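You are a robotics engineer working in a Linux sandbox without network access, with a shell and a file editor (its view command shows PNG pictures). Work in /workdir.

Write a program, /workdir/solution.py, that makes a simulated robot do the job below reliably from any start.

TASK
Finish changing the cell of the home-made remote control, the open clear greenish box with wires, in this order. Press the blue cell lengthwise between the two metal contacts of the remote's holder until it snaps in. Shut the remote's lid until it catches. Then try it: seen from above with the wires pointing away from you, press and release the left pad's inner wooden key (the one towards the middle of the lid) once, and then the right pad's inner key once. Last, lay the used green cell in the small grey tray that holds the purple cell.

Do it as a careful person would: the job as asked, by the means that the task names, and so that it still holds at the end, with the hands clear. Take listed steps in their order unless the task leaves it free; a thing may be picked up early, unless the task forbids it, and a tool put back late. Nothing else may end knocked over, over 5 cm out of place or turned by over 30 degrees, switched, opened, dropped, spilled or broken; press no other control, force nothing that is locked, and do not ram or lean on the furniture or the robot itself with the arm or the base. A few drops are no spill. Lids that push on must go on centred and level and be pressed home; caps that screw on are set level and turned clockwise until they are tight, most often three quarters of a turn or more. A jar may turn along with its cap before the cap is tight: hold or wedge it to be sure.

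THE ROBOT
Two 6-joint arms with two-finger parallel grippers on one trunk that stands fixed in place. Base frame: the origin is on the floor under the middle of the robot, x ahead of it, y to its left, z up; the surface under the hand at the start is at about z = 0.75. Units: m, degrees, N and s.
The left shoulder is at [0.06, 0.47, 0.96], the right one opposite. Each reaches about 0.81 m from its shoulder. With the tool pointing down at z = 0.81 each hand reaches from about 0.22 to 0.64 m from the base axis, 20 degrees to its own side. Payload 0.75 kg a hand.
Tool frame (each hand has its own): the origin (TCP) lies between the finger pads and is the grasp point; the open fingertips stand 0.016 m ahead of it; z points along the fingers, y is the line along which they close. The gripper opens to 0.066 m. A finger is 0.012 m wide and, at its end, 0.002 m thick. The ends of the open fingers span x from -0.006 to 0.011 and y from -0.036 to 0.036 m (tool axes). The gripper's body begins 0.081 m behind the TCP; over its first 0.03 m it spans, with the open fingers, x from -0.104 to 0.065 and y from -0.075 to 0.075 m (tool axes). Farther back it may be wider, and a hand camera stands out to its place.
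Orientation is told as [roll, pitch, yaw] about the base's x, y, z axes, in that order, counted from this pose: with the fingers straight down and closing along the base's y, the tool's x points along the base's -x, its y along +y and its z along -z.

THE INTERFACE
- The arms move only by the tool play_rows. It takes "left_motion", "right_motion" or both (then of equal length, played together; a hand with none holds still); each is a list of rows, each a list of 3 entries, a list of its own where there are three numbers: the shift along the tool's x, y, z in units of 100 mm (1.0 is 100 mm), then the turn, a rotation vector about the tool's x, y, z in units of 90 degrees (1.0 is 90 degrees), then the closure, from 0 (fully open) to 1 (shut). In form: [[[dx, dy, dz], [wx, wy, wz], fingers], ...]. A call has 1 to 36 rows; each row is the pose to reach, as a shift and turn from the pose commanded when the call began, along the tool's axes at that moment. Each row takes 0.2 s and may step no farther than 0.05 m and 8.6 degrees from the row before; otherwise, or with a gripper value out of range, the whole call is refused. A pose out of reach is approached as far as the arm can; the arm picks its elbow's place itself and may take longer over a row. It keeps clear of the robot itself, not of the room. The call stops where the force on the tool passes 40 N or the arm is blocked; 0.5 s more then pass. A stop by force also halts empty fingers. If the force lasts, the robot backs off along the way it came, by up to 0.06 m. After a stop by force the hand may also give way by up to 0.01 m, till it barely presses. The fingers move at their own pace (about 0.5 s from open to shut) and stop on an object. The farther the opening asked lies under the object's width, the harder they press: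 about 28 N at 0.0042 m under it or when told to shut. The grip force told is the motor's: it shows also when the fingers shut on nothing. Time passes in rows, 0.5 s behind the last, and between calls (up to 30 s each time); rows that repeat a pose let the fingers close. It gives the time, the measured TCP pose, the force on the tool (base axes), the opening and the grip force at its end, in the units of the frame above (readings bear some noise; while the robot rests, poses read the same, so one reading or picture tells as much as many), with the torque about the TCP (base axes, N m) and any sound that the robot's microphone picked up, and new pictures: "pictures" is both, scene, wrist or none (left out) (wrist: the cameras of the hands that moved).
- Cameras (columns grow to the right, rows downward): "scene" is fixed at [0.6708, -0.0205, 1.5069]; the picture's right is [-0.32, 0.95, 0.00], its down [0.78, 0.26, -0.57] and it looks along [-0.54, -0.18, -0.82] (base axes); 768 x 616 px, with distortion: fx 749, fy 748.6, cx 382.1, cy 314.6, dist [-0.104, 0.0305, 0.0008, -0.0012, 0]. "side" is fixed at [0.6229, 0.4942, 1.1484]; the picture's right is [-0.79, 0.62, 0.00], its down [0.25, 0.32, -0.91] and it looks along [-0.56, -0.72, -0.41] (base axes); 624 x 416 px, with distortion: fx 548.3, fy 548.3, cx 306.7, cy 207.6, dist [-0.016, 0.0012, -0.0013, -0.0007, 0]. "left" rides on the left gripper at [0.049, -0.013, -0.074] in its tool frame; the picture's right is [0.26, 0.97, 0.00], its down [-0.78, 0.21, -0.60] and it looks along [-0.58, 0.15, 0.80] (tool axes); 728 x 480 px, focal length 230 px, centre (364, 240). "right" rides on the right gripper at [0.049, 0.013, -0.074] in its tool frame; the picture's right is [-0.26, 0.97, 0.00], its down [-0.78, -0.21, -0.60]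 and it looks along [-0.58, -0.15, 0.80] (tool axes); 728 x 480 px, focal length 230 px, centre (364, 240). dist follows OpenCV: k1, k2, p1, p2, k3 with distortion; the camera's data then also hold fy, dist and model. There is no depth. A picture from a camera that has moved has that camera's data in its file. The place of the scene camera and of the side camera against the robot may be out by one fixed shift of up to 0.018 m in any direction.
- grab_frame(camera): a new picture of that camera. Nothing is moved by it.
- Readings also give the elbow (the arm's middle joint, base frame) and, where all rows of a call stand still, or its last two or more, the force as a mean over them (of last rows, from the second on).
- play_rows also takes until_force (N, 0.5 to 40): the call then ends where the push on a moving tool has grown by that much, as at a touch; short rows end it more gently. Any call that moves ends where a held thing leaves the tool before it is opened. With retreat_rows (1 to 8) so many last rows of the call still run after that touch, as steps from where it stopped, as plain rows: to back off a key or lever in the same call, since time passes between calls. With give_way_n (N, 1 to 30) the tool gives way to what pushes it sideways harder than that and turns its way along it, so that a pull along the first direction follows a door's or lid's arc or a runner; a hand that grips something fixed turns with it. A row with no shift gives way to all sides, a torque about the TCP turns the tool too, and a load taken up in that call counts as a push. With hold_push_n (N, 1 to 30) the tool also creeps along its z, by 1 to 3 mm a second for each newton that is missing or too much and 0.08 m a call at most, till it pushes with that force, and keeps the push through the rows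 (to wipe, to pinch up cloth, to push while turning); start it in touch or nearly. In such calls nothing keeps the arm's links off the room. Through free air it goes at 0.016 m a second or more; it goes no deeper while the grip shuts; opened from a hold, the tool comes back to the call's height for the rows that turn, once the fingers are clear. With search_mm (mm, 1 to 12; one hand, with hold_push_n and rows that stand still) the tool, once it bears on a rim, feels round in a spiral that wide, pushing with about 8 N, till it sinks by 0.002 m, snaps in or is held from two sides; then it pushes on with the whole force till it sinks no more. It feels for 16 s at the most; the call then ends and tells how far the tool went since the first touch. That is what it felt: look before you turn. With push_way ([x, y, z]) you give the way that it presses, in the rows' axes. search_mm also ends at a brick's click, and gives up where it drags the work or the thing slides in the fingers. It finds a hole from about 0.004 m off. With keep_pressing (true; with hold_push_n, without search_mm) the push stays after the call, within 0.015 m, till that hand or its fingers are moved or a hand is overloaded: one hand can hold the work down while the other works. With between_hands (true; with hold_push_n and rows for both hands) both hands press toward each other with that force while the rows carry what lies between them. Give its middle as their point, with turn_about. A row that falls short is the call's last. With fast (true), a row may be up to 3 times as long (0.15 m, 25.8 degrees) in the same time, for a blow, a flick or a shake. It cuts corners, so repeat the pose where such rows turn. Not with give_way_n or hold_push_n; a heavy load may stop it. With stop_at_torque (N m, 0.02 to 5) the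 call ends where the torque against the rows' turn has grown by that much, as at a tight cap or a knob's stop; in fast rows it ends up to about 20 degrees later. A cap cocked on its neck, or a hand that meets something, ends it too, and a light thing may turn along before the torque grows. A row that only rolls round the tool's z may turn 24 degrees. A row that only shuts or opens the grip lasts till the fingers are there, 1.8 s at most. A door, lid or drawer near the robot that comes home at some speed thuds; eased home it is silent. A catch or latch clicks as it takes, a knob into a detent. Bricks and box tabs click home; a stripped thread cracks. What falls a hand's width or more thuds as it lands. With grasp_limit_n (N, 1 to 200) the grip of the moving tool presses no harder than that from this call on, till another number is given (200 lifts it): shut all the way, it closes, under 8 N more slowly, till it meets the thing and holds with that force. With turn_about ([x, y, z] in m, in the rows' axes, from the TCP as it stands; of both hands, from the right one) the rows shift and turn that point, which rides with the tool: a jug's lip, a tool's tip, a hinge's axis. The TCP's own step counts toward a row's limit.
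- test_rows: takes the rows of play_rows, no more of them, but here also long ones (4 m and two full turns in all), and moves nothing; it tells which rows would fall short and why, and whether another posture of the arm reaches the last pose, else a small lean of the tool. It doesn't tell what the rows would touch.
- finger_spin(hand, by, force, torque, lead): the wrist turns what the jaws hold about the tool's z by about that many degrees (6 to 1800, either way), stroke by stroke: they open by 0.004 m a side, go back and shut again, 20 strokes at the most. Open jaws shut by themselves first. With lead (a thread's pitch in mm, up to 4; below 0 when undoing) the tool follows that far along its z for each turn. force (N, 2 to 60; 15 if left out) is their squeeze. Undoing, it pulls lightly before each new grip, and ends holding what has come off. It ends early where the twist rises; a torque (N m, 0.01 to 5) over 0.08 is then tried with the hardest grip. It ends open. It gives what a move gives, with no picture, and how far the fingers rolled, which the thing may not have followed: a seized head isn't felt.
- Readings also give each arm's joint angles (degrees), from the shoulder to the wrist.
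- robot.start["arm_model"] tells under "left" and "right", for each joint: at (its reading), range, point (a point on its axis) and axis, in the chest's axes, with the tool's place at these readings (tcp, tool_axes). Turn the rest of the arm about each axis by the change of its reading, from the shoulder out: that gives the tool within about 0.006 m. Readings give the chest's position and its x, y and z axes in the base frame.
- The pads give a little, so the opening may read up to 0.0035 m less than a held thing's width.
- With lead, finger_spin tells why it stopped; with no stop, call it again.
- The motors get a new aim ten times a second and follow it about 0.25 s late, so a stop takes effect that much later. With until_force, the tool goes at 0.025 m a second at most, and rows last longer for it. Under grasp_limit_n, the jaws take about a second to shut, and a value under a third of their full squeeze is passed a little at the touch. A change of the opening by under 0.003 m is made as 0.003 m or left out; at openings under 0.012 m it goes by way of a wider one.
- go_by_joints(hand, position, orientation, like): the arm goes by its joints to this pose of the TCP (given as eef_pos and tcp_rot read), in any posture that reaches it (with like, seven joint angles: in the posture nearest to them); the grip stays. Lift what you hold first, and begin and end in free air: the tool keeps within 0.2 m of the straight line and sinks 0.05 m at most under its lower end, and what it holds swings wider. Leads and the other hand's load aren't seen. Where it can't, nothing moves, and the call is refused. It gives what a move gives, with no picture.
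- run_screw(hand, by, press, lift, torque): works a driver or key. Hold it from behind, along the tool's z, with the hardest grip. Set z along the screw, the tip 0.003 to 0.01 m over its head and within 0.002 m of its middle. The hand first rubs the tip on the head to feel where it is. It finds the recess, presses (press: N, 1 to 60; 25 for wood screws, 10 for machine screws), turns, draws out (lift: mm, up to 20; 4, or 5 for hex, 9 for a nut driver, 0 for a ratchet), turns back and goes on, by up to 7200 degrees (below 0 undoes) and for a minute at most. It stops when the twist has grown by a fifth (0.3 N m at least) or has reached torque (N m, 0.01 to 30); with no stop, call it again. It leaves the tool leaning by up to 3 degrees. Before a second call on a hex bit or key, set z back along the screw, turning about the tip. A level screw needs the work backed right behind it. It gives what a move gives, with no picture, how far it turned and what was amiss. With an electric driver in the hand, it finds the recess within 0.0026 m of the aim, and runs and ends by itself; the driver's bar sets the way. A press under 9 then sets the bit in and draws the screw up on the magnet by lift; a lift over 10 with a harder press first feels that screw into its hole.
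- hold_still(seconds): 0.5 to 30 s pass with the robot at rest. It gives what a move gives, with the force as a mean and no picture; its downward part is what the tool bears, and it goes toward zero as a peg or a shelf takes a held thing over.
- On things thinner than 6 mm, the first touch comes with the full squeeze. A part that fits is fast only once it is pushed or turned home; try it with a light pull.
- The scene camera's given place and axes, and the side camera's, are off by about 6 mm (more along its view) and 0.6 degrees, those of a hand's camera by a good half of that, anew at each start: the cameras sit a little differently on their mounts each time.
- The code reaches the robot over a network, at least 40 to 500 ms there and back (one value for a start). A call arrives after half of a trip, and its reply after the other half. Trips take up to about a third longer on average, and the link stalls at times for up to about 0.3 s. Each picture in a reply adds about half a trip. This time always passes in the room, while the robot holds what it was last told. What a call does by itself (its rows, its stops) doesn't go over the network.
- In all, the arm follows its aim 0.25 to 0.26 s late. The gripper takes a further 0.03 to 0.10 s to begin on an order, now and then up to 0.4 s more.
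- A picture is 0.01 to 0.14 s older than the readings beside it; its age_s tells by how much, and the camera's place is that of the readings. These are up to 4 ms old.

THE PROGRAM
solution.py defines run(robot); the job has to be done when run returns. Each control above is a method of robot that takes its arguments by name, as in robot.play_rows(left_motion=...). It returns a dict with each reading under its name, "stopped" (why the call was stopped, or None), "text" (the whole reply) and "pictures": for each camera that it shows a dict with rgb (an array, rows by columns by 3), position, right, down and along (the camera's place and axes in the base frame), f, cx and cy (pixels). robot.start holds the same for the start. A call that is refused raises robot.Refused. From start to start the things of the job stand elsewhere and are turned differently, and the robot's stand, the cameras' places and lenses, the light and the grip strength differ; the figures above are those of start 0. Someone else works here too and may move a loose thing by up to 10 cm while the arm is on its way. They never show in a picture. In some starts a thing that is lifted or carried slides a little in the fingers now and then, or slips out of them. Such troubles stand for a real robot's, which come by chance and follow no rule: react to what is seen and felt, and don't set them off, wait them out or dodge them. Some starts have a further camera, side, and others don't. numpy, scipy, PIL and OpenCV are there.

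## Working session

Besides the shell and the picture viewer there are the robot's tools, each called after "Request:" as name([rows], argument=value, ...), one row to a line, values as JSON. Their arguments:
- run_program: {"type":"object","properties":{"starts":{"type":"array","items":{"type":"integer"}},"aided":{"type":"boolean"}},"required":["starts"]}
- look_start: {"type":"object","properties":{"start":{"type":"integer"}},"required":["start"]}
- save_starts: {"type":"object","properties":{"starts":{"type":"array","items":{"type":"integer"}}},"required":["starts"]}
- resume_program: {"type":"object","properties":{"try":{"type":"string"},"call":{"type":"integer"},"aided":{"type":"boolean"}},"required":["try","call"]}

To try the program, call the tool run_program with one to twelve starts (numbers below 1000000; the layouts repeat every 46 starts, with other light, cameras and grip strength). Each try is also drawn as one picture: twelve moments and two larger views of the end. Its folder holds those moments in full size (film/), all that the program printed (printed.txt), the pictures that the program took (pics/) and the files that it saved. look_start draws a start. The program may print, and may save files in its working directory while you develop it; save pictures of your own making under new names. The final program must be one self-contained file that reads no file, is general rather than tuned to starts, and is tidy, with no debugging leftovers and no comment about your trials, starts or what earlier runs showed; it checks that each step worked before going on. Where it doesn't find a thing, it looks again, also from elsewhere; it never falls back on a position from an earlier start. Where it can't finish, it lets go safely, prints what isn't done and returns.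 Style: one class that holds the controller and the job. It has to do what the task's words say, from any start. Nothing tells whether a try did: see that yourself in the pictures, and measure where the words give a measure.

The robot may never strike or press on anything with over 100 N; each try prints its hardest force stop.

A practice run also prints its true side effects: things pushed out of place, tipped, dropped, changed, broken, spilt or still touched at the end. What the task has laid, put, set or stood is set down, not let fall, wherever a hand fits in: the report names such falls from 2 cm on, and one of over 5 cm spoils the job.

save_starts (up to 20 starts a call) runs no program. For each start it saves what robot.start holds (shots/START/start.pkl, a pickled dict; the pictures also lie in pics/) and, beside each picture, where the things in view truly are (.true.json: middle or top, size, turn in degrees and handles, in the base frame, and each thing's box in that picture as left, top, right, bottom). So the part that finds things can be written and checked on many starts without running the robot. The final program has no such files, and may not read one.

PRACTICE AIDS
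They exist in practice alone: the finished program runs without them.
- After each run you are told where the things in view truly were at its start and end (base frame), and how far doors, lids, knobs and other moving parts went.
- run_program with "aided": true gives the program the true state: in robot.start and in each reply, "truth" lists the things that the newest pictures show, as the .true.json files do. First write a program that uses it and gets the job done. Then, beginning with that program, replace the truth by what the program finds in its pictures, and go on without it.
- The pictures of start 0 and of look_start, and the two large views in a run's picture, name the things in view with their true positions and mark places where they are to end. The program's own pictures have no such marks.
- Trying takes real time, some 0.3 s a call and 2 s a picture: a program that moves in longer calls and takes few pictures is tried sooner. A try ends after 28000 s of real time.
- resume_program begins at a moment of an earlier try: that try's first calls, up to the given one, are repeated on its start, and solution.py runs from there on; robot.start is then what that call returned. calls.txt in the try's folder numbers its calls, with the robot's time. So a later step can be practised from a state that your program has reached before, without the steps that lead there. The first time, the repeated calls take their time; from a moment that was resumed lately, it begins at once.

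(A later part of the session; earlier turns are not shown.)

Request:
run_program(starts=[32,37,19,33,23,8], aided=true)

```text
start 32: the program ran to its end; ended at 366 s after 349 calls; force stops 3, the hardest at 40 N; side effects: none; picture: runs/028_start32/film.png
truly, at the start (base frame, m): remote control middle [0.435, -0.034, 0.76], turned -126.0 degrees; remote control lid middle [0.386, 0.003, 0.792], turned to 120.2 degrees (shut 0.0, open 125.0); left pad inner key middle [0.39, 0.021, 0.795], slid to -0.0 (shut 0.0, open 0.002); right pad inner key middle [0.366, -0.011, 0.797], slid to -0.0 (shut 0.0, open 0.002); lithium cell middle [0.29, 0.106, 0.757], turned -118.0 degrees; cell tray top [0.39, 0.15, 0.753], turned -90.0 degrees; near gear motor flag middle [0.398, -0.128, 0.755], turned to 0.0 degrees (shut 0.0, open 360.0); lithium cell middle [0.35, -0.12, 0.757], turned -90.0 degrees; lithium cell middle [0.414, 0.15, 0.761], turned -89.0 degrees; near gear motor middle [0.42, -0.135, 0.755], turned 75.0 degrees; left pad forward key middle [0.392, 0.036, 0.808], slid to -0.0 (shut 0.0, open 0.002); cell tray middle [0.39, 0.15, 0.757], turned -90.0 degrees; near small motor middle [0.428, -0.116, 0.758], turned 57.0 degrees; near small motor flag middle [0.424, -0.113, 0.758], turned to 0.0 degrees (shut 0.0, open 360.0); left pad outer key middle [0.406, 0.044, 0.797], slid to -0.0 (shut 0.0, open 0.002); right pad outer key middle [0.351, -0.031, 0.796], slid to -0.0 (shut 0.0, open 0.002)
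truly, at the end (base frame, m): remote control middle [0.473, 0.007, 0.76], turned -127.0 degrees; remote control lid middle [0.472, 0.009, 0.77], turned to -0.0 degrees (shut 0.0, open 125.0); left pad inner key middle [0.488, 0.019, 0.775], slid to -0.0 (shut 0.0, open 0.002); right pad inner key middle [0.465, -0.015, 0.775], slid to -0.0 (shut 0.0, open 0.002); lithium cell middle [0.29, 0.106, 0.757], turned -118.0 degrees; cell tray top [0.39, 0.15, 0.753], turned -90.0 degrees; right pad forward key middle [0.468, -0.033, 0.775], slid to -0.0 (shut 0.0, open 0.002); right pad reverse key middle [0.447, -0.016, 0.775], slid to -0.0 (shut 0.0, open 0.002); right pad outer key middle [0.449, -0.034, 0.775], slid to -0.0 (shut 0.0, open 0.002); left pad forward key middle [0.508, 0.021, 0.775], slid to -0.0 (shut 0.0, open 0.002); left pad reverse key middle [0.487, 0.037, 0.775], slid to -0.0 (shut 0.0, open 0.002); lithium cell middle [0.456, 0.02, 0.759], turned -128.0 degrees; left pad outer key middle [0.506, 0.04, 0.775], slid to -0.0 (shut 0.0, open 0.002); far small motor middle [0.572, -0.01, 0.758], turned 60.0 degrees; far gear motor flag middle [0.485, -0.108, 0.755], turned to -0.0 degrees (shut 0.0, open 360.0); far gear motor middle [0.507, -0.106, 0.755], turned 92.0 degrees
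truly, parts that move: remote control lid turns from 0 (shut) to 125 (open) degrees: 120.2 at the start, -0 to 123.3 on the way, -0 at the end; left pad inner key slides from 0 (shut) to 2 (open) mm: -0 at the start, -0 to -0 on the way, -0 at the end; right pad inner key slides from 0 (shut) to 2 (open) mm: -0 at the start, -0 to 1.5 on the way, -0 at the end; near gear motor flag turns from 0 (shut) to 360 (open) degrees: 0 at the start, 0 to 0 on the way, 0 at the end; left pad forward key slides from 0 (shut) to 2 (open) mm: -0 at the start, -0 to -0 on the way, -0 at the end; near small motor flag turns from 0 (shut) to 360 (open) degrees: 0 at the start, 0 to 388932 on the way, 388932 at the end; left pad outer key slides from 0 (shut) to 2 (open) mm: -0 at the start, -0 to -0 on the way, -0 at the end; right pad outer key slides from 0 (shut) to 2 (open) mm: -0 at the start, -0 to -0 on the way, -0 at the end

start 37: the program ran to its end; ended at 364 s after 346 calls; force stops 1, the hardest at 40 N; side effects: none; picture: runs/028_start37/film.png
truly, at the start (base frame, m): remote control middle [0.412, 0.004, 0.76], turned -36.0 degrees; remote control lid middle [0.375, -0.045, 0.792], turned to 120.2 degrees (shut 0.0, open 125.0); left pad inner key middle [0.357, -0.041, 0.795], slid to -0.0 (shut 0.0, open 0.002); right pad inner key middle [0.389, -0.065, 0.797], slid to -0.0 (shut 0.0, open 0.002); lithium cell middle [0.303, 0.071, 0.757], turned -138.0 degrees; cell tray top [0.39, 0.15, 0.753], turned -90.0 degrees; right pad forward key middle [0.395, -0.078, 0.809], slid to -0.0 (shut 0.0, open 0.002); lithium cell middle [0.414, 0.15, 0.761], turned -89.0 degrees; right pad outer key middle [0.409, -0.08, 0.796], slid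 to -0.0 (shut 0.0, open 0.002); cell tray middle [0.39, 0.15, 0.757], turned -90.0 degrees; left pad forward key middle [0.342, -0.039, 0.808], slid to -0.0 (shut 0.0, open 0.002); right pad reverse key middle [0.403, -0.067, 0.785], slid to -0.0 (shut 0.0, open 0.002); lithium cell middle [0.35, -0.12, 0.757], turned -90.0 degrees; left pad outer key middle [0.334, -0.026, 0.797], slid to -0.0 (shut 0.0, open 0.002); craft stick middle [0.49, 0.235, 0.751], turned -87.0 degrees; left pad reverse key middle [0.349, -0.028, 0.785], slid to -0.0 (shut 0.0, open 0.002)
truly, at the end (base frame, m): remote control middle [0.456, 0.05, 0.76], turned -34.0 degrees; remote control lid middle [0.454, 0.049, 0.77], turned to -0.0 degrees (shut 0.0, open 125.0); left pad inner key middle [0.443, 0.064, 0.775], slid to -0.0 (shut 0.0, open 0.002); right pad inner key middle [0.478, 0.043, 0.775], slid to -0.0 (shut 0.0, open 0.002); lithium cell middle [0.303, 0.071, 0.757], turned -138.0 degrees; cell tray top [0.39, 0.15, 0.753], turned -90.0 degrees; right pad reverse key middle [0.48, 0.025, 0.775], slid to -0.0 (shut 0.0, open 0.002); right pad forward key middle [0.496, 0.047, 0.775], slid to -0.0 (shut 0.0, open 0.002); right pad outer key middle [0.498, 0.028, 0.775], slid to -0.0 (shut 0.0, open 0.002); lithium cell middle [0.444, 0.032, 0.759], turned -35.0 degrees; left pad forward key middle [0.44, 0.084, 0.775], slid to -0.0 (shut 0.0, open 0.002); left pad reverse key middle [0.425, 0.062, 0.775], slid to -0.0 (shut 0.0, open 0.002); far small motor flag middle [0.52, 0.067, 0.76], turned to 366250.1 degrees (shut 0.0, open 360.0); far small motor middle [0.52, 0.072, 0.76], turned -171.0 degrees; near small motor middle [0.495, -0.002, 0.758], turned 144.0 degrees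; near small motor flag middle [0.492, -0.006, 0.758], turned to 431659.2 degrees (shut 0.0, open 360.0)
truly, parts that move: remote control lid turns from 0 (shut) to 125 (open) degrees: 120.2 at the start, -0 to 122.4 on the way, -0 at the end; left pad inner key slides from 0 (shut) to 2 (open) mm: -0 at the start, -0 to -0 on the way, -0 at the end; right pad inner key slides from 0 (shut) to 2 (open) mm: -0 at the start, -0 to -0 on the way, -0 at the end; right pad forward key slides from 0 (shut) to 2 (open) mm: -0 at the start, -0 to -0 on the way, -0 at the end; right pad outer key slides from 0 (shut) to 2 (open) mm: -0 at the start, -0 to -0 on the way, -0 at the end; left pad forward key slides from 0 (shut) to 2 (open) mm: -0 at the start, -0 to -0 on the way, -0 at the end; right pad reverse key slides from 0 (shut) to 2 (open) mm: -0 at the start, -0 to -0 on the way, -0 at the end; left pad outer key slides from 0 (shut) to 2 (open) mm: -0 at the start, -0 to -0 on the way, -0 at the end

start 19: the program ran to its end; ended at 448 s after 384 calls; force stops 4, the hardest at 40 N; side effects: none; picture: runs/028_start19/film.png
truly, at the start (base frame, m): remote control middle [0.425, -0.061, 0.76], turned 95.0 degrees; remote control lid middle [0.486, -0.057, 0.792], turned to 120.2 degrees (shut 0.0, open 125.0); left pad inner key middle [0.495, -0.074, 0.795], slid to -0.0 (shut 0.0, open 0.002); right pad inner key middle [0.492, -0.033, 0.797], slid to -0.0 (shut 0.0, open 0.002); lithium cell middle [0.331, 0.044, 0.757], turned -104.0 degrees; cell tray top [0.39, 0.15, 0.753], turned -90.0 degrees; lithium cell middle [0.414, 0.15, 0.761], turned -89.0 degrees; cell tray middle [0.39, 0.15, 0.757], turned -90.0 degrees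; near gear motor middle [0.371, 0.025, 0.755], turned -64.0 degrees; near gear motor flag middle [0.391, 0.034, 0.755], turned to 0.0 degrees (shut 0.0, open 360.0); near small motor middle [0.377, 0.005, 0.758], turned -82.0 degrees; near small motor flag middle [0.382, 0.006, 0.758], turned to -0.0 degrees (shut 0.0, open 360.0); right pad outer key middle [0.49, -0.009, 0.796], slid to -0.0 (shut 0.0, open 0.002); right pad forward key middle [0.498, -0.02, 0.809], slid to -0.0 (shut 0.0, open 0.002); blue and red wire middle [0.278, -0.022, 0.753]; green and black wire middle [0.277, -0.024, 0.753]
truly, at the end (base frame, m): remote control middle [0.46, -0.024, 0.76], turned 95.0 degrees; remote control lid middle [0.462, -0.025, 0.77], turned to -0.0 degrees (shut 0.0, open 125.0); left pad inner key middle [0.457, -0.043, 0.775], slid to -0.0 (shut 0.0, open 0.002); right pad inner key middle [0.452, -0.002, 0.775], slid to -0.0 (shut 0.0, open 0.002); lithium cell middle [0.331, 0.044, 0.757], turned -104.0 degrees; cell tray top [0.39, 0.15, 0.753], turned -90.0 degrees; right pad reverse key middle [0.465, 0.01, 0.775], slid to -0.0 (shut 0.0, open 0.002); right pad outer key middle [0.45, 0.022, 0.775], slid to -0.0 (shut 0.0, open 0.002); right pad forward key middle [0.437, 0.009, 0.775], slid to -0.0 (shut 0.0, open 0.002); lithium cell middle [0.482, -0.022, 0.759], turned 96.0 degrees; left pad reverse key middle [0.471, -0.055, 0.775], slid to -0.0 (shut 0.0, open 0.002); left pad forward key middle [0.444, -0.057, 0.775], slid to -0.0 (shut 0.0, open 0.002); left pad outer key middle [0.458, -0.071, 0.775], slid to -0.0 (shut 0.0, open 0.002); near gear motor flag middle [0.391, 0.034, 0.755], turned to 0.0 degrees (shut 0.0, open 360.0); near small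 motor flag middle [0.382, 0.006, 0.758], turned to 545301.4 degrees (shut 0.0, open 360.0); near small motor middle [0.377, 0.005, 0.758], turned -83.0 degrees
truly, parts that move: remote control lid turns from 0 (shut) to 125 (open) degrees: 120.2 at the start, -0 to 121.7 on the way, -0 at the end; left pad inner key slides from 0 (shut) to 2 (open) mm: -0 at the start, -0 to 1.5 on the way, -0 at the end; right pad inner key slides from 0 (shut) to 2 (open) mm: -0 at the start, -0 to 1.5 on the way, -0 at the end; near gear motor flag turns from 0 (shut) to 360 (open) degrees: 0 at the start, 0 to 0 on the way, 0 at the end; near small motor flag turns from 0 (shut) to 360 (open) degrees: -0 at the start, -0 to 545301 on the way, 545301 at the end; right pad outer key slides from 0 (shut) to 2 (open) mm: -0 at the start, -0 to -0 on the way, -0 at the end; right pad forward key slides from 0 (shut) to 2 (open) mm: -0 at the start, -0 to -0 on the way, -0 at the end; left pad forward key slides from 0 (shut) to 2 (open) mm: -0 at the start, -0 to -0 on the way, -0 at the end
Setback: the right arm was stopped (stopped in row 8 (right hand): the held thing left the tool; the commanded pose is now the measured one).

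start 33: the program ran to its end; ended at 385 s after 388 calls; force stops 1, the hardest at 40 N; side effects: none; picture: runs/028_start33/film.png
truly, at the start (base frame, m): remote control middle [0.502, 0.052, 0.76], turned -139.0 degrees; remote control lid middle [0.462, 0.099, 0.792], turned to 120.2 degrees (shut 0.0, open 125.0); left pad inner key middle [0.471, 0.116, 0.795], slid to -0.0 (shut 0.0, open 0.002); right pad inner key middle [0.44, 0.09, 0.797], slid to -0.0 (shut 0.0, open 0.002); lithium cell middle [0.312, 0.03, 0.757], turned 28.0 degrees; cell tray top [0.39, 0.1, 0.753], turned -90.0 degrees; right pad forward key middle [0.425, 0.087, 0.809], slid to -0.0 (shut 0.0, open 0.002); left pad forward key middle [0.476, 0.13, 0.808], slid to -0.0 (shut 0.0, open 0.002); right pad outer key middle [0.421, 0.074, 0.796], slid to -0.0 (shut 0.0, open 0.002); left pad outer key middle [0.491, 0.135, 0.797], slid to -0.0 (shut 0.0, open 0.002); right pad reverse key middle [0.435, 0.077, 0.785], slid to -0.0 (shut 0.0, open 0.002); left pad reverse key middle [0.485, 0.12, 0.785], slid to -0.0 (shut 0.0, open 0.002); lithium cell middle [0.414, 0.1, 0.761], turned -89.0 degrees; cell tray middle [0.39, 0.1, 0.757], turned -90.0 degrees; craft stick offcut middle [0.425, 0.302, 0.751], turned 10.0 degrees; craft stick middle [0.49, 0.185, 0.751], turned -87.0 degrees
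truly, at the end (base frame, m): remote control middle [0.544, 0.001, 0.76], turned -137.0 degrees; remote control lid middle [0.544, 0.003, 0.77], turned to -0.0 degrees (shut 0.0, open 125.0); left pad inner key middle [0.562, 0.01, 0.775], slid to -0.0 (shut 0.0, open 0.002); right pad inner key middle [0.533, -0.018, 0.775], slid to -0.0 (shut 0.0, open 0.002); lithium cell middle [0.312, 0.03, 0.757], turned 28.0 degrees; cell tray top [0.39, 0.1, 0.753], turned -90.0 degrees; right pad reverse key middle [0.515, -0.016, 0.775], slid to -0.0 (shut 0.0, open 0.002); right pad forward key middle [0.533, -0.037, 0.775], slid to -0.0 (shut 0.0, open 0.002); right pad outer key middle [0.514, -0.035, 0.775], slid to -0.0 (shut 0.0, open 0.002); lithium cell middle [0.53, 0.017, 0.759], turned -138.0 degrees; left pad reverse key middle [0.563, 0.029, 0.775], slid to -0.0 (shut 0.0, open 0.002); left pad forward key middle [0.581, 0.009, 0.775], slid to -0.0 (shut 0.0, open 0.002); far small motor middle [0.538, -0.07, 0.76], turned 115.0 degrees; far small motor flag middle [0.533, -0.072, 0.76], turned to 448867.5 degrees (shut 0.0, open 360.0); near small motor middle [0.476, -0.027, 0.758], turned 41.0 degrees; near small motor flag middle [0.473, -0.023, 0.758], turned to 444673.5 degrees (shut 0.0, open 360.0)
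truly, parts that move: remote control lid turns from 0 (shut) to 125 (open) degrees: 120.2 at the start, -0 to 122.4 on the way, -0 at the end; left pad inner key slides from 0 (shut) to 2 (open) mm: -0 at the start, -0 to -0 on the way, -0 at the end; right pad inner key slides from 0 (shut) to 2 (open) mm: -0 at the start, -0 to 1.5 on the way, -0 at the end; right pad forward key slides from 0 (shut) to 2 (open) mm: -0 at the start, -0 to -0 on the way, -0 at the end; left pad forward key slides from 0 (shut) to 2 (open) mm: -0 at the start, -0 to -0 on the way, -0 at the end; right pad outer key slides from 0 (shut) to 2 (open) mm: -0 at the start, -0 to -0 on the way, -0 at the end; left pad outer key slides from 0 (shut) to 2 (open) mm: -0 at the start, -0 to -0 on the way, -0 at the end; right pad reverse key slides from 0 (shut) to 2 (open) mm: -0 at the start, -0 to -0 on the way, -0 at the end

start 23: the program ran to its end; ended at 408 s after 395 calls; force stops 0; side effects: none; picture: runs/028_start23/film.png
truly, at the start (base frame, m): remote control middle [0.521, 0.067, 0.76], turned -168.0 degrees; remote control lid middle [0.509, 0.127, 0.792], turned to 120.2 degrees (shut 0.0, open 125.0); left pad inner key middle [0.525, 0.138, 0.795], slid to -0.0 (shut 0.0, open 0.002); right pad inner key middle [0.485, 0.131, 0.797], slid to -0.0 (shut 0.0, open 0.002); lithium cell middle [0.256, 0.063, 0.757], turned 0.0 degrees; cell tray top [0.34, 0.1, 0.753], turned -90.0 degrees; lithium cell middle [0.3, -0.17, 0.757], turned -90.0 degrees; near gear motor middle [0.441, 0.003, 0.755], turned 32.0 degrees; near gear motor flag middle [0.43, 0.022, 0.755], turned to 0.0 degrees (shut 0.0, open 360.0); near small motor middle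 [0.46, 0.011, 0.758], turned 14.0 degrees; near small motor flag middle [0.459, 0.016, 0.758], turned to -0.0 degrees (shut 0.0, open 360.0); blue and red wire middle [0.499, -0.084, 0.753]; green and black wire middle [0.5, -0.084, 0.753]; green and black wire middle [0.51, -0.047, 0.754]; blue and red wire middle [0.51, -0.049, 0.753]; far gear motor middle [0.51, -0.039, 0.755], turned 2.0 degrees
truly, at the end (base frame, m): remote control middle [0.567, 0.01, 0.76], turned -169.0 degrees; remote control lid middle [0.567, 0.012, 0.77], turned to -0.0 degrees (shut 0.0, open 125.0); left pad inner key middle [0.586, 0.009, 0.775], slid to -0.0 (shut 0.0, open 0.002); right pad inner key middle [0.546, -0.001, 0.775], slid to -0.0 (shut 0.0, open 0.002); lithium cell middle [0.256, 0.063, 0.757], turned 0.0 degrees; cell tray top [0.34, 0.1, 0.753], turned -90.0 degrees; right pad reverse key middle [0.532, 0.011, 0.775], slid to -0.0 (shut 0.0, open 0.002); right pad forward key middle [0.536, -0.017, 0.775], slid to -0.0 (shut 0.0, open 0.002); right pad outer key middle [0.522, -0.005, 0.775], slid to -0.0 (shut 0.0, open 0.002); left pad reverse key middle [0.597, 0.023, 0.775], slid to -0.0 (shut 0.0, open 0.002); left pad forward key middle [0.601, -0.003, 0.775], slid to -0.0 (shut 0.0, open 0.002); lithium cell middle [0.562, 0.032, 0.759], turned -171.0 degrees; left pad outer key middle [0.613, 0.012, 0.775], slid to -0.0 (shut 0.0, open 0.002); green and black wire middle [0.505, -0.075, 0.758]; near small motor middle [0.459, 0.007, 0.758], turned 6.0 degrees; near small motor flag middle [0.459, 0.012, 0.758], turned to 448725.7 degrees (shut 0.0, open 360.0)
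truly, parts that move: remote control lid turns from 0 (shut) to 125 (open) degrees: 120.2 at the start, -0 to 121.8 on the way, -0 at the end; left pad inner key slides from 0 (shut) to 2 (open) mm: -0 at the start, -0 to -0 on the way, -0 at the end; right pad inner key slides from 0 (shut) to 2 (open) mm: -0 at the start, -0 to -0 on the way, -0 at the end; near gear motor flag turns from 0 (shut) to 360 (open) degrees: 0 at the start, 0 to 0 on the way, 0 at the end; near small motor flag turns from 0 (shut) to 360 (open) degrees: -0 at the start, -0 to 448726 on the way, 448726 at the end; right pad forward key slides from 0 (shut) to 2 (open) mm: -0 at the start, -0 to -0 on the way, -0 at the end; right pad outer key slides from 0 (shut) to 2 (open) mm: -0 at the start, -0 to -0 on the way, -0 at the end; left pad forward key slides from 0 (shut) to 2 (open) mm: -0 at the start, -0 to -0 on the way, -0 at the end

start 8: the program ran to its end; ended at 631 s after 435 calls; force stops 4, the hardest at 40 N; side effects: none; picture: runs/028_start8/film.png
truly, at the start (base frame, m): remote control middle [0.373, -0.103, 0.76], turned -18.0 degrees; remote control lid middle [0.354, -0.161, 0.792], turned to 120.2 degrees (shut 0.0, open 125.0); left pad inner key middle [0.334, -0.163, 0.795], slid to -0.0 (shut 0.0, open 0.002); right pad inner key middle [0.373, -0.176, 0.797], slid to -0.0 (shut 0.0, open 0.002); lithium cell middle [0.28, -0.049, 0.757], turned -52.0 degrees; cell tray top [0.34, 0.05, 0.753], turned -90.0 degrees; right pad forward key middle [0.383, -0.187, 0.809], slid to -0.0 (shut 0.0, open 0.002); spare motor middle [0.385, -0.46, 0.758], turned -30.0 degrees; right pad outer key middle [0.396, -0.184, 0.796], slid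 to -0.0 (shut 0.0, open 0.002); lithium cell middle [0.364, 0.05, 0.761], turned -89.0 degrees; left pad forward key middle [0.319, -0.166, 0.808], slid to -0.0 (shut 0.0, open 0.002); cell tray middle [0.34, 0.05, 0.757], turned -90.0 degrees; right pad reverse key middle [0.386, -0.174, 0.785], slid to -0.0 (shut 0.0, open 0.002); solder coil middle [0.44, -0.49, 0.754], turned -90.0 degrees; lithium cell middle [0.3, -0.22, 0.757], turned -90.0 degrees; far small motor middle [0.414, -0.02, 0.758], turned 160.0 degrees
truly, at the end (base frame, m): remote control middle [0.408, -0.03, 0.76], turned -23.0 degrees; remote control lid middle [0.407, -0.031, 0.77], turned to -0.0 degrees (shut 0.0, open 125.0); left pad inner key middle [0.393, -0.018, 0.775], slid to -0.0 (shut 0.0, open 0.002); right pad inner key middle [0.431, -0.033, 0.775], slid to -0.0 (shut 0.0, open 0.002); lithium cell middle [0.28, -0.049, 0.757], turned -52.0 degrees; cell tray top [0.341, 0.059, 0.753], turned -84.0 degrees; right pad forward key middle [0.448, -0.025, 0.775], slid to -0.0 (shut 0.0, open 0.002); right pad outer key middle [0.454, -0.043, 0.775], slid to -0.0 (shut 0.0, open 0.002); right pad reverse key middle [0.437, -0.05, 0.775], slid to -0.0 (shut 0.0, open 0.002); far small motor middle [0.466, -0.008, 0.758], turned -122.0 degrees; left pad forward key middle [0.386, 0.0, 0.775], slid to -0.0 (shut 0.0, open 0.002); lithium cell middle [0.4, -0.05, 0.759], turned -22.0 degrees; left pad reverse key middle [0.376, -0.024, 0.775], slid to -0.0 (shut 0.0, open 0.002); near small motor middle [0.456, -0.083, 0.758], turned 158.0 degrees; far gear motor middle [0.487, -0.001, 0.755], turned -137.0 degrees; left pad outer key middle [0.368, -0.006, 0.775], slid to -0.0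 (shut 0.0, open 0.002)
truly, parts that move: remote control lid turns from 0 (shut) to 125 (open) degrees: 120.2 at the start, -0 to 124.8 on the way, -0 at the end; left pad inner key slides from 0 (shut) to 2 (open) mm: -0 at the start, -0 to 1.5 on the way, -0 at the end; right pad inner key slides from 0 (shut) to 2 (open) mm: -0 at the start, -0 to 1.5 on the way, -0 at the end; right pad forward key slides from 0 (shut) to 2 (open) mm: -0 at the start, -0 to -0 on the way, -0 at the end; right pad outer key slides from 0 (shut) to 2 (open) mm: -0 at the start, -0 to -0 on the way, -0 at the end; left pad forward key slides from 0 (shut) to 2 (open) mm: -0 at the start, -0 to -0 on the way, -0 at the end; right pad reverse key slides from 0 (shut) to 2 (open) mm: -0 at the start, -0 to -0 on the way, -0 at the end; left pad outer key slides from 0 (shut) to 2 (open) mm: -0 at the start, -0 to -0 on the way, -0 at the end
Setback: the blue cell lies askew on the holder.
```

```bash
cd /workdir; grep RES runs/028_*/log.txt 2>/dev/null | head -40; ls runs | tail -12; cat x10.py
```

```text
runs/028_start19/log.txt:RES 2 2 2 2 2 2 | 4 4F 2 4 2F 2 | 2F 2 2 2 4 2 | 4 2 2 2 4 2 | 2 2 2F 2 2 2 | 4 2 2 2 2 2
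runs/028_start23/log.txt:RES 2 2 2 2 2 2 | 2 2 4 2 2 2 | 2 2 2 2 2 2 | 2 2 2 2 4 2 | 2 2 2 4 2 2 | 2 2 2 2 2 2
runs/028_start32/log.txt:RES 4 4F 2 4 2 2 | 4 4 2 4F 2 2F | 4 2 2 4 2 2 | 2 2 2 2 4 2 | 2 2 2 4 2 4 | 4 4 2 4 2 2
runs/028_start33/log.txt:RES 4 2 2 2 2 2 | 2 2 2 2 2 2 | 4 2 2 2 2 2 | 2 4 2 2 4 2 | 2 2 2 2 2 2 | 2 2F 2 2 2 2
runs/028_start37/log.txt:RES 2 2 2 2 2 2 | 2 2 2 2 2 2 | 2 2 2 2 4 2 | 2 4 4 2 2 2 | 2 2 2 2 4 2 | 2 2 2 2 2F 2
runs/028_start8/log.txt:RES 2 4 4 2 2 2 | 4 4 2 2 2F 4 | 4 4F 2 4 4 4 | 2 3 2 4 2 4 | 4 4 4F 2 2 2 | 2 4 4 4 2F 4
025_start34
025_start35
025_start37
025_start9
026_start33
027_start33
028_start19
028_start23
028_start32
028_start33
028_start37
028_start8
MODES=[(11,(1,1)),(11,(2,1)),(11,(3,1)),(6,(1,1)),(6,(2,1)),(20,(1,1))]
def main(J):
    J.prepare()
    for step in (J.load_cell,J.shut_lid):
        if J.attempt(step): return
    R={}
    arm,side=J.handiest('remote',list(INNER_KEYS.values()))
    def press(point,mode):
        h,shares=mode
        def goal(lift):
            place = J.places['remote']
            pose = leaned(arm, place @ tip_at(point + (0, 0, lift), side), PRESS_STRETCH)
            corners = fingertips(pose, 0)
            weights = np.exp(-(corners - corners[0]) @ place[:3, 2] / 0.001)
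            return rigid(carry(pose, TIP) - weights @ corners / weights.sum()) @ pose
        e0=len(J.heard)
        J.approach(arm,'remote',goal,(0.034,h/1e3) if h>10 else (0.034,0.016,h/1e3),mm(2.5,2.5,3),0)
        contact=goal(0); hh=1e3*(carry(arm.at,TIP)-carry(contact,TIP))[2]
        down = fine_way(arm, arm.at, contact, stretch(arm, arm.at), 0.004)
        bottom = joints_of(arm, down[-1])
        aims=aims_for(arm,down)[0]; off=aims_for(arm,down+[pose_of(arm,bottom-0.04*SHOULDER)])[0][-1]
        give = give_of(arm, bottom, -8 * J.places['remote'][:3, 2])
        e=len(J.heard); st=J.play(arm,[pose_of(arm,q) for q in [aims[-1]+s*give for s in shares]+[aims[-1]+give,off,off]])
        if st: J.move(arm,goal(0.03))
        R.setdefault(mode,[]).append('%d%s%s'%(J.heard[e:].count('click'),'F'*bool(st),'E'*('click' in J.heard[e0:e])))
        J.say('ONE',mode,R[mode][-1],'h %.1f str %.3f'%(hh,stretch(arm,contact)))
    for k in range(3):
      for m in MODES:
        for pad in ('left','right'):
            try: press(INNER_KEYS[pad],m)
            except RuntimeError as e: J.say('ERR',e); J.rise(arm,HOVER); J.inspect('remote')
    J.say('RES',' | '.join(' '.join(R[m]) for m in MODES))
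```

```bash
cd /workdir; wc -l src/*
```

```text
   56 src/10_geometry.py
   90 src/20_pictures.py
   60 src/25_fingers.py
  113 src/30_cells.py
  184 src/35_align.py
   51 src/37_models.py
   81 src/38_models.py
  138 src/40_arm.py
   95 src/50_plan.py
  747 src/60_job.py
 1615 total
```

```bash
cd /workdir; sed -n 1,200p src/60_job.py
```

```text
# ---------------------------------------------------------------- the controller and the job

NAMES = {'remote': 'the remote', 'tray': 'the tray', 'blue': 'the blue cell', 'green': 'the green cell'}
OUTLOOKS = ((0.36, 0.13, 0), (0.5, 0.14, 0), (0.42, 0.2, 150), (0.34, 0.03, -80))
TRIES = 9


class CellChange:
    """Changes the remote's cell. A step that meets a setback raises RuntimeError and is begun anew."""

    def __init__(self, robot):
        self.robot = robot
        self.arms = []
        start = robot.start
        for name in HANDS:
            model = start['arm_model'][name]
            shoulder, elbow, wrist, tcp = (np.array(model['point'] + [model['tcp']]) + start['chest position'])[[1, 3, 5, 7]]
            mount = inv(view_of(start['pictures'][name]).pose) @ tool_pose(start[name + '_eef_pos'], start[name + '_tcp_rot'])
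            self.arms.append(SimpleNamespace(
                name=name, side=np.sign(shoulder[1]), shoulder=shoulder, upper=norm(elbow - shoulder), fore=norm(wrist - elbow),
                hand=norm(tcp - wrist), closure=0.0, told_mount=mount, mount=mount, parked=False, held=None,
                lag=np.radians([[-0.15, 0.4, 0.1, -0.3, -0.2, -0.1], [0.15, 2.8, 0.8, 0.3, 0.2, 0.1]])))
        self.outlooks = [(camera, None) for camera in ('scene', 'side') if camera in start['pictures']]
        self.outlooks += [(arm, tool_pose((x, y * arm.side, 0.97), (0, 0, yaw * arm.side)))
                          for x, y, yaw in OUTLOOKS for arm in self.arms]
        self.next_outlook = {name: cycle(self.outlooks) for name in NAMES}
        self.places, self.rests, self.missing = {}, {}, set(NAMES)
        self.lid, self.loaded, self.heard = LID_OPEN, False, ''
        self.read(start)

    # ------------------------------------------------------------ moving

    def read(self, reply):
        for arm in self.arms:
            arm.at = tool_pose(reply[arm.name + '_eef_pos'], reply[arm.name + '_tcp_rot'])
            arm.opening, arm.joints = reply[arm.name + '_opening'], list(reply[arm.name + '_joint angles'])
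        self.heard += reply.get('heard') or ''
        return reply

    def take_over(self, arm):
        """Makes the commanded pose, from which rows are counted, a known one."""
        arm.aim = arm.at
        angles = Rotation.from_matrix(arm.at[:3, :3] @ DOWN).as_euler('xyz', degrees=True)
        self.read(self.robot.go_by_joints(hand=arm.name, position=arm.at[:3, 3].tolist(), orientation=angles.tolist(),
                                          like=arm.joints))

    def play(self, arm, aims, gap=None):
        """Commands these poses one after the other, with the fingers gap apart; gives why that was stopped, if it was."""
        if gap is not None:
            arm.closure = float(np.clip(1 - gap / OPEN_GAP, 0, 1))
        aims, arm.parked = list(aims), False
        while aims:
            rows, last, back = [], arm.aim, inv(arm.aim)
            while aims and len(rows) < 36 and norm(rotvec(back @ last)) < 2.8:
                step = inv(last) @ aims[0]
                parts = np.ceil(max(norm(step[:3, 3]) / 0.045, norm(rotvec(step)) / 0.14))
                last = aims.pop(0) if parts <= 1 else last @ rigid(step[:3, 3] / parts, rotvec(step) / parts)
                row = back @ last
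                rows.append([(row[:3, 3] * 10).tolist(), (rotvec(row) * 2 / np.pi).tolist(), arm.closure])
            arm.aim = last
            reply = self.read(self.robot.play_rows(**{arm.name + '_motion': rows}, pictures='none'))
            if reply['stopped'] or any('out of reach' in key for key in reply):
                self.take_over(arm)
            if reply['stopped'] and (arm.held or 'left the tool' not in reply['stopped']):
                return reply['stopped']
        return None

    def move(self, arm, *goals, pace=0.03, gap=None):
        self.follow(arm, way_through(arm, arm.at, goals, pace), gap)

    def follow(self, arm, poses, gap=None, second_try=False):
        """Takes the tool through the poses and learns from where it lands how far its joints lag.

        Near full stretch the joints' friction alone can read as the limit force, so there a stopped move is taken up once more.
        """
        aims, travel = aims_for(arm, poses)
        stopped = self.play(arm, [pose_of(arm, q) for q in aims + aims[-1:]], gap)
        if stopped and 'force' in stopped and stretch(arm, arm.at) > 0.9 and not second_try:
            reached = np.argmin([norm(joints_of(arm, pose) - joints_of(arm, arm.at)) for pose in poses])
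            return self.follow(arm, way_between(arm, arm.at, poses[reached], 0.005) + poses[reached + 1:], gap, True)
        if stopped:
            raise RuntimeError(f'the {arm.name} arm was stopped ({stopped})')
        ways = (travel < 0).astype(int), np.arange(6)
        miss = joints_of(arm, arm.at) - joints_of(arm, arm.aim) - arm.lag[ways]
        arm.lag[ways] += 0.5 * np.clip(miss - miss[2] * INWARD, -0.01, 0.01) * (np.abs(travel) > 0.01)

    def set_gap(self, arm, gap):
        self.play(arm, [arm.aim] * 3, gap)

    def rise(self, arm, height):
        """Draws the hand back along its fingers till their tips are this high over the table."""
        missing = TABLE + height - carry(arm.at, TIP)[2]
        if missing > 0.006:
            goal = arm.at @ rigid((0, 0, missing / arm.at[2, 2]))
            self.move(arm, leaned(arm, goal, max(EASY_STRETCH, stretch(arm, arm.at) - 0.4 * missing)), pace=0.012)

    def park(self, arm):
        if not arm.parked:
            self.rise(arm, HOVER)
            self.move(arm, tool_pose((0.3, 0.42 * arm.side, 1.0), (0, 0, 0)), pace=0.04, gap=OPEN_GAP)
            arm.parked = True

    def travel(self, arm, goal, gap=None):
        """Goes to a pose clear of the remote's lid, with the other arm out of the way; a held cell is watched on the way."""
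        for other in self.arms:
            if other is not arm:
                self.park(other)
        self.rise(arm, CARRY_HEIGHT if arm.held else min(HOVER, carry(goal, TIP)[2] - TABLE))
        goals = route(arm, goal, max(gap or 0, arm.opening), self.obstacles(), self.lid_middle())
        if not arm.held:
            return self.move(arm, *goals, gap=gap)
        poses = way_through(arm, arm.at, goals, 0.018)
        for first in range(0, len(poses), 6):
            if first:
                self.look(arm)
            self.move(arm, *poses[first:first + 6], pace=0.02)

    def lid_middle(self):
        return carry(self.places.get('remote', np.eye(4)), lid_point(self.lid, 0.04, 0))

    def obstacles(self):
        if 'remote' not in self.places:
            return PLATFORM
        return np.vstack([PLATFORM, carry(self.places['remote'], np.vstack([BOX_POINTS, carry(lid_pose(self.lid), LID_POINTS)]))])

    def approach(self, arm, name, goal, lifts, tolerance, gap=None):
        """Closes in on a thing by stages and looks again at each; goal(lift) is the tool's pose by its latest place.

        The tolerance is along the tool's axes.
        """
        stage = 0
        for _ in range(len(lifts) + 7):
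            span = stretch(arm, goal(0))
            if abs(joints_of(arm, goal(0))[5]) > MOST_ROLL:
                raise RuntimeError(f'the wrist cannot turn far enough for {NAMES[name]}')
            if stage == 0:
                span -= len(lifts) * STRETCH_STEP
                self.travel(arm, leaned(arm, goal(lifts[0]), span, span), gap)
            else:
                self.follow(arm, fine_way(arm, arm.at, goal(lifts[stage]), span, 0.008))
            self.track(arm, name)
            miss = carry(inv(arm.at) @ goal(lifts[stage]), TIP) - TIP
            if norm(miss) > 0.01 + lifts[stage] / 4:
                stage = 0
            elif stage + 1 < len(lifts):
                stage += 1
            elif all(np.abs(miss) < tolerance):
                return
            else:
                tolerance = 1.4 * tolerance
        raise RuntimeError(f'the hand did not settle at {NAMES[name]}')

    def push(self, arm, contact, force):
        """Goes on to the pose contact, presses the remote with a force and comes back in one call; gives what was heard."""
        down = fine_way(arm, arm.at, contact, stretch(arm, arm.at), 0.004)
        bottom = joints_of(arm, down[-1])
        back = joint_way(arm, bottom, joints_of(arm, arm.at) - 0.02 * SHOULDER, 0.008)
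        aims, turn = aims_for(arm, down + back)[0], len(aims_for(arm, down)[0])
        give = give_of(arm, bottom, -force * self.places['remote'][:3, 2])
        aims[turn:turn] = [aims[turn - 1] + share * give for share in (0.25, 0.5, 0.75, 1, 1, 1, 0.5)]
        earlier = len(self.heard)
        if self.play(arm, [pose_of(arm, q) for q in aims + aims[-1:]]):
            self.move(arm, back[-1], pace=0.008)
        return self.heard[earlier:]

    # ------------------------------------------------------------ looking

    def grab(self, camera):
        return view_of(self.robot.grab_frame(camera=camera)['pictures'][camera])

    def look(self, arm):
        """A picture of the hand's camera; it also tells how a held cell lies in the fingers now."""
        view = arm.view = self.grab(arm.name)
        arm.at = view.tool = view.pose @ arm.told_mount
        view.pose = view.tool @ inv(arm.mount)
        mask_fingers(view, arm.mount, arm.opening)
        if arm.held:
            self.check_grip(arm, view)
            mask_out(view, cell_outline(view, arm.mount @ arm.held.cell)[0])
        return view

    def calibrate(self, arm):
        """Finds how the camera sits on the hand by looking at the fingers against a wall."""
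        gaps = (OPEN_GAP, 0.03)
        for pitch, yaw in ((-55, 0), (-65, 35), (-45, -25)):
            self.move(arm, tool_pose((0.45, 0.3 * arm.side, 1.05), (0, pitch, yaw * arm.side)), pace=0.04)
            views = []
            for gap in gaps:
                self.set_gap(arm, gap)
                views.append(self.grab(arm.name))
            mount, share = fit_mount(views, gaps, arm.told_mount)
            if share > 0.75:
                arm.mount = mount
                return

    def find(self, view, name):
        """Seeks a thing in a picture, first where it was; notes its place and tells whether it was found."""
        known = None if name in self.missing else self.places[name]
        place = self.find_cell(view, name, known) if name in HUES else self.find_model(view, name, known)
        if place is not None:
```

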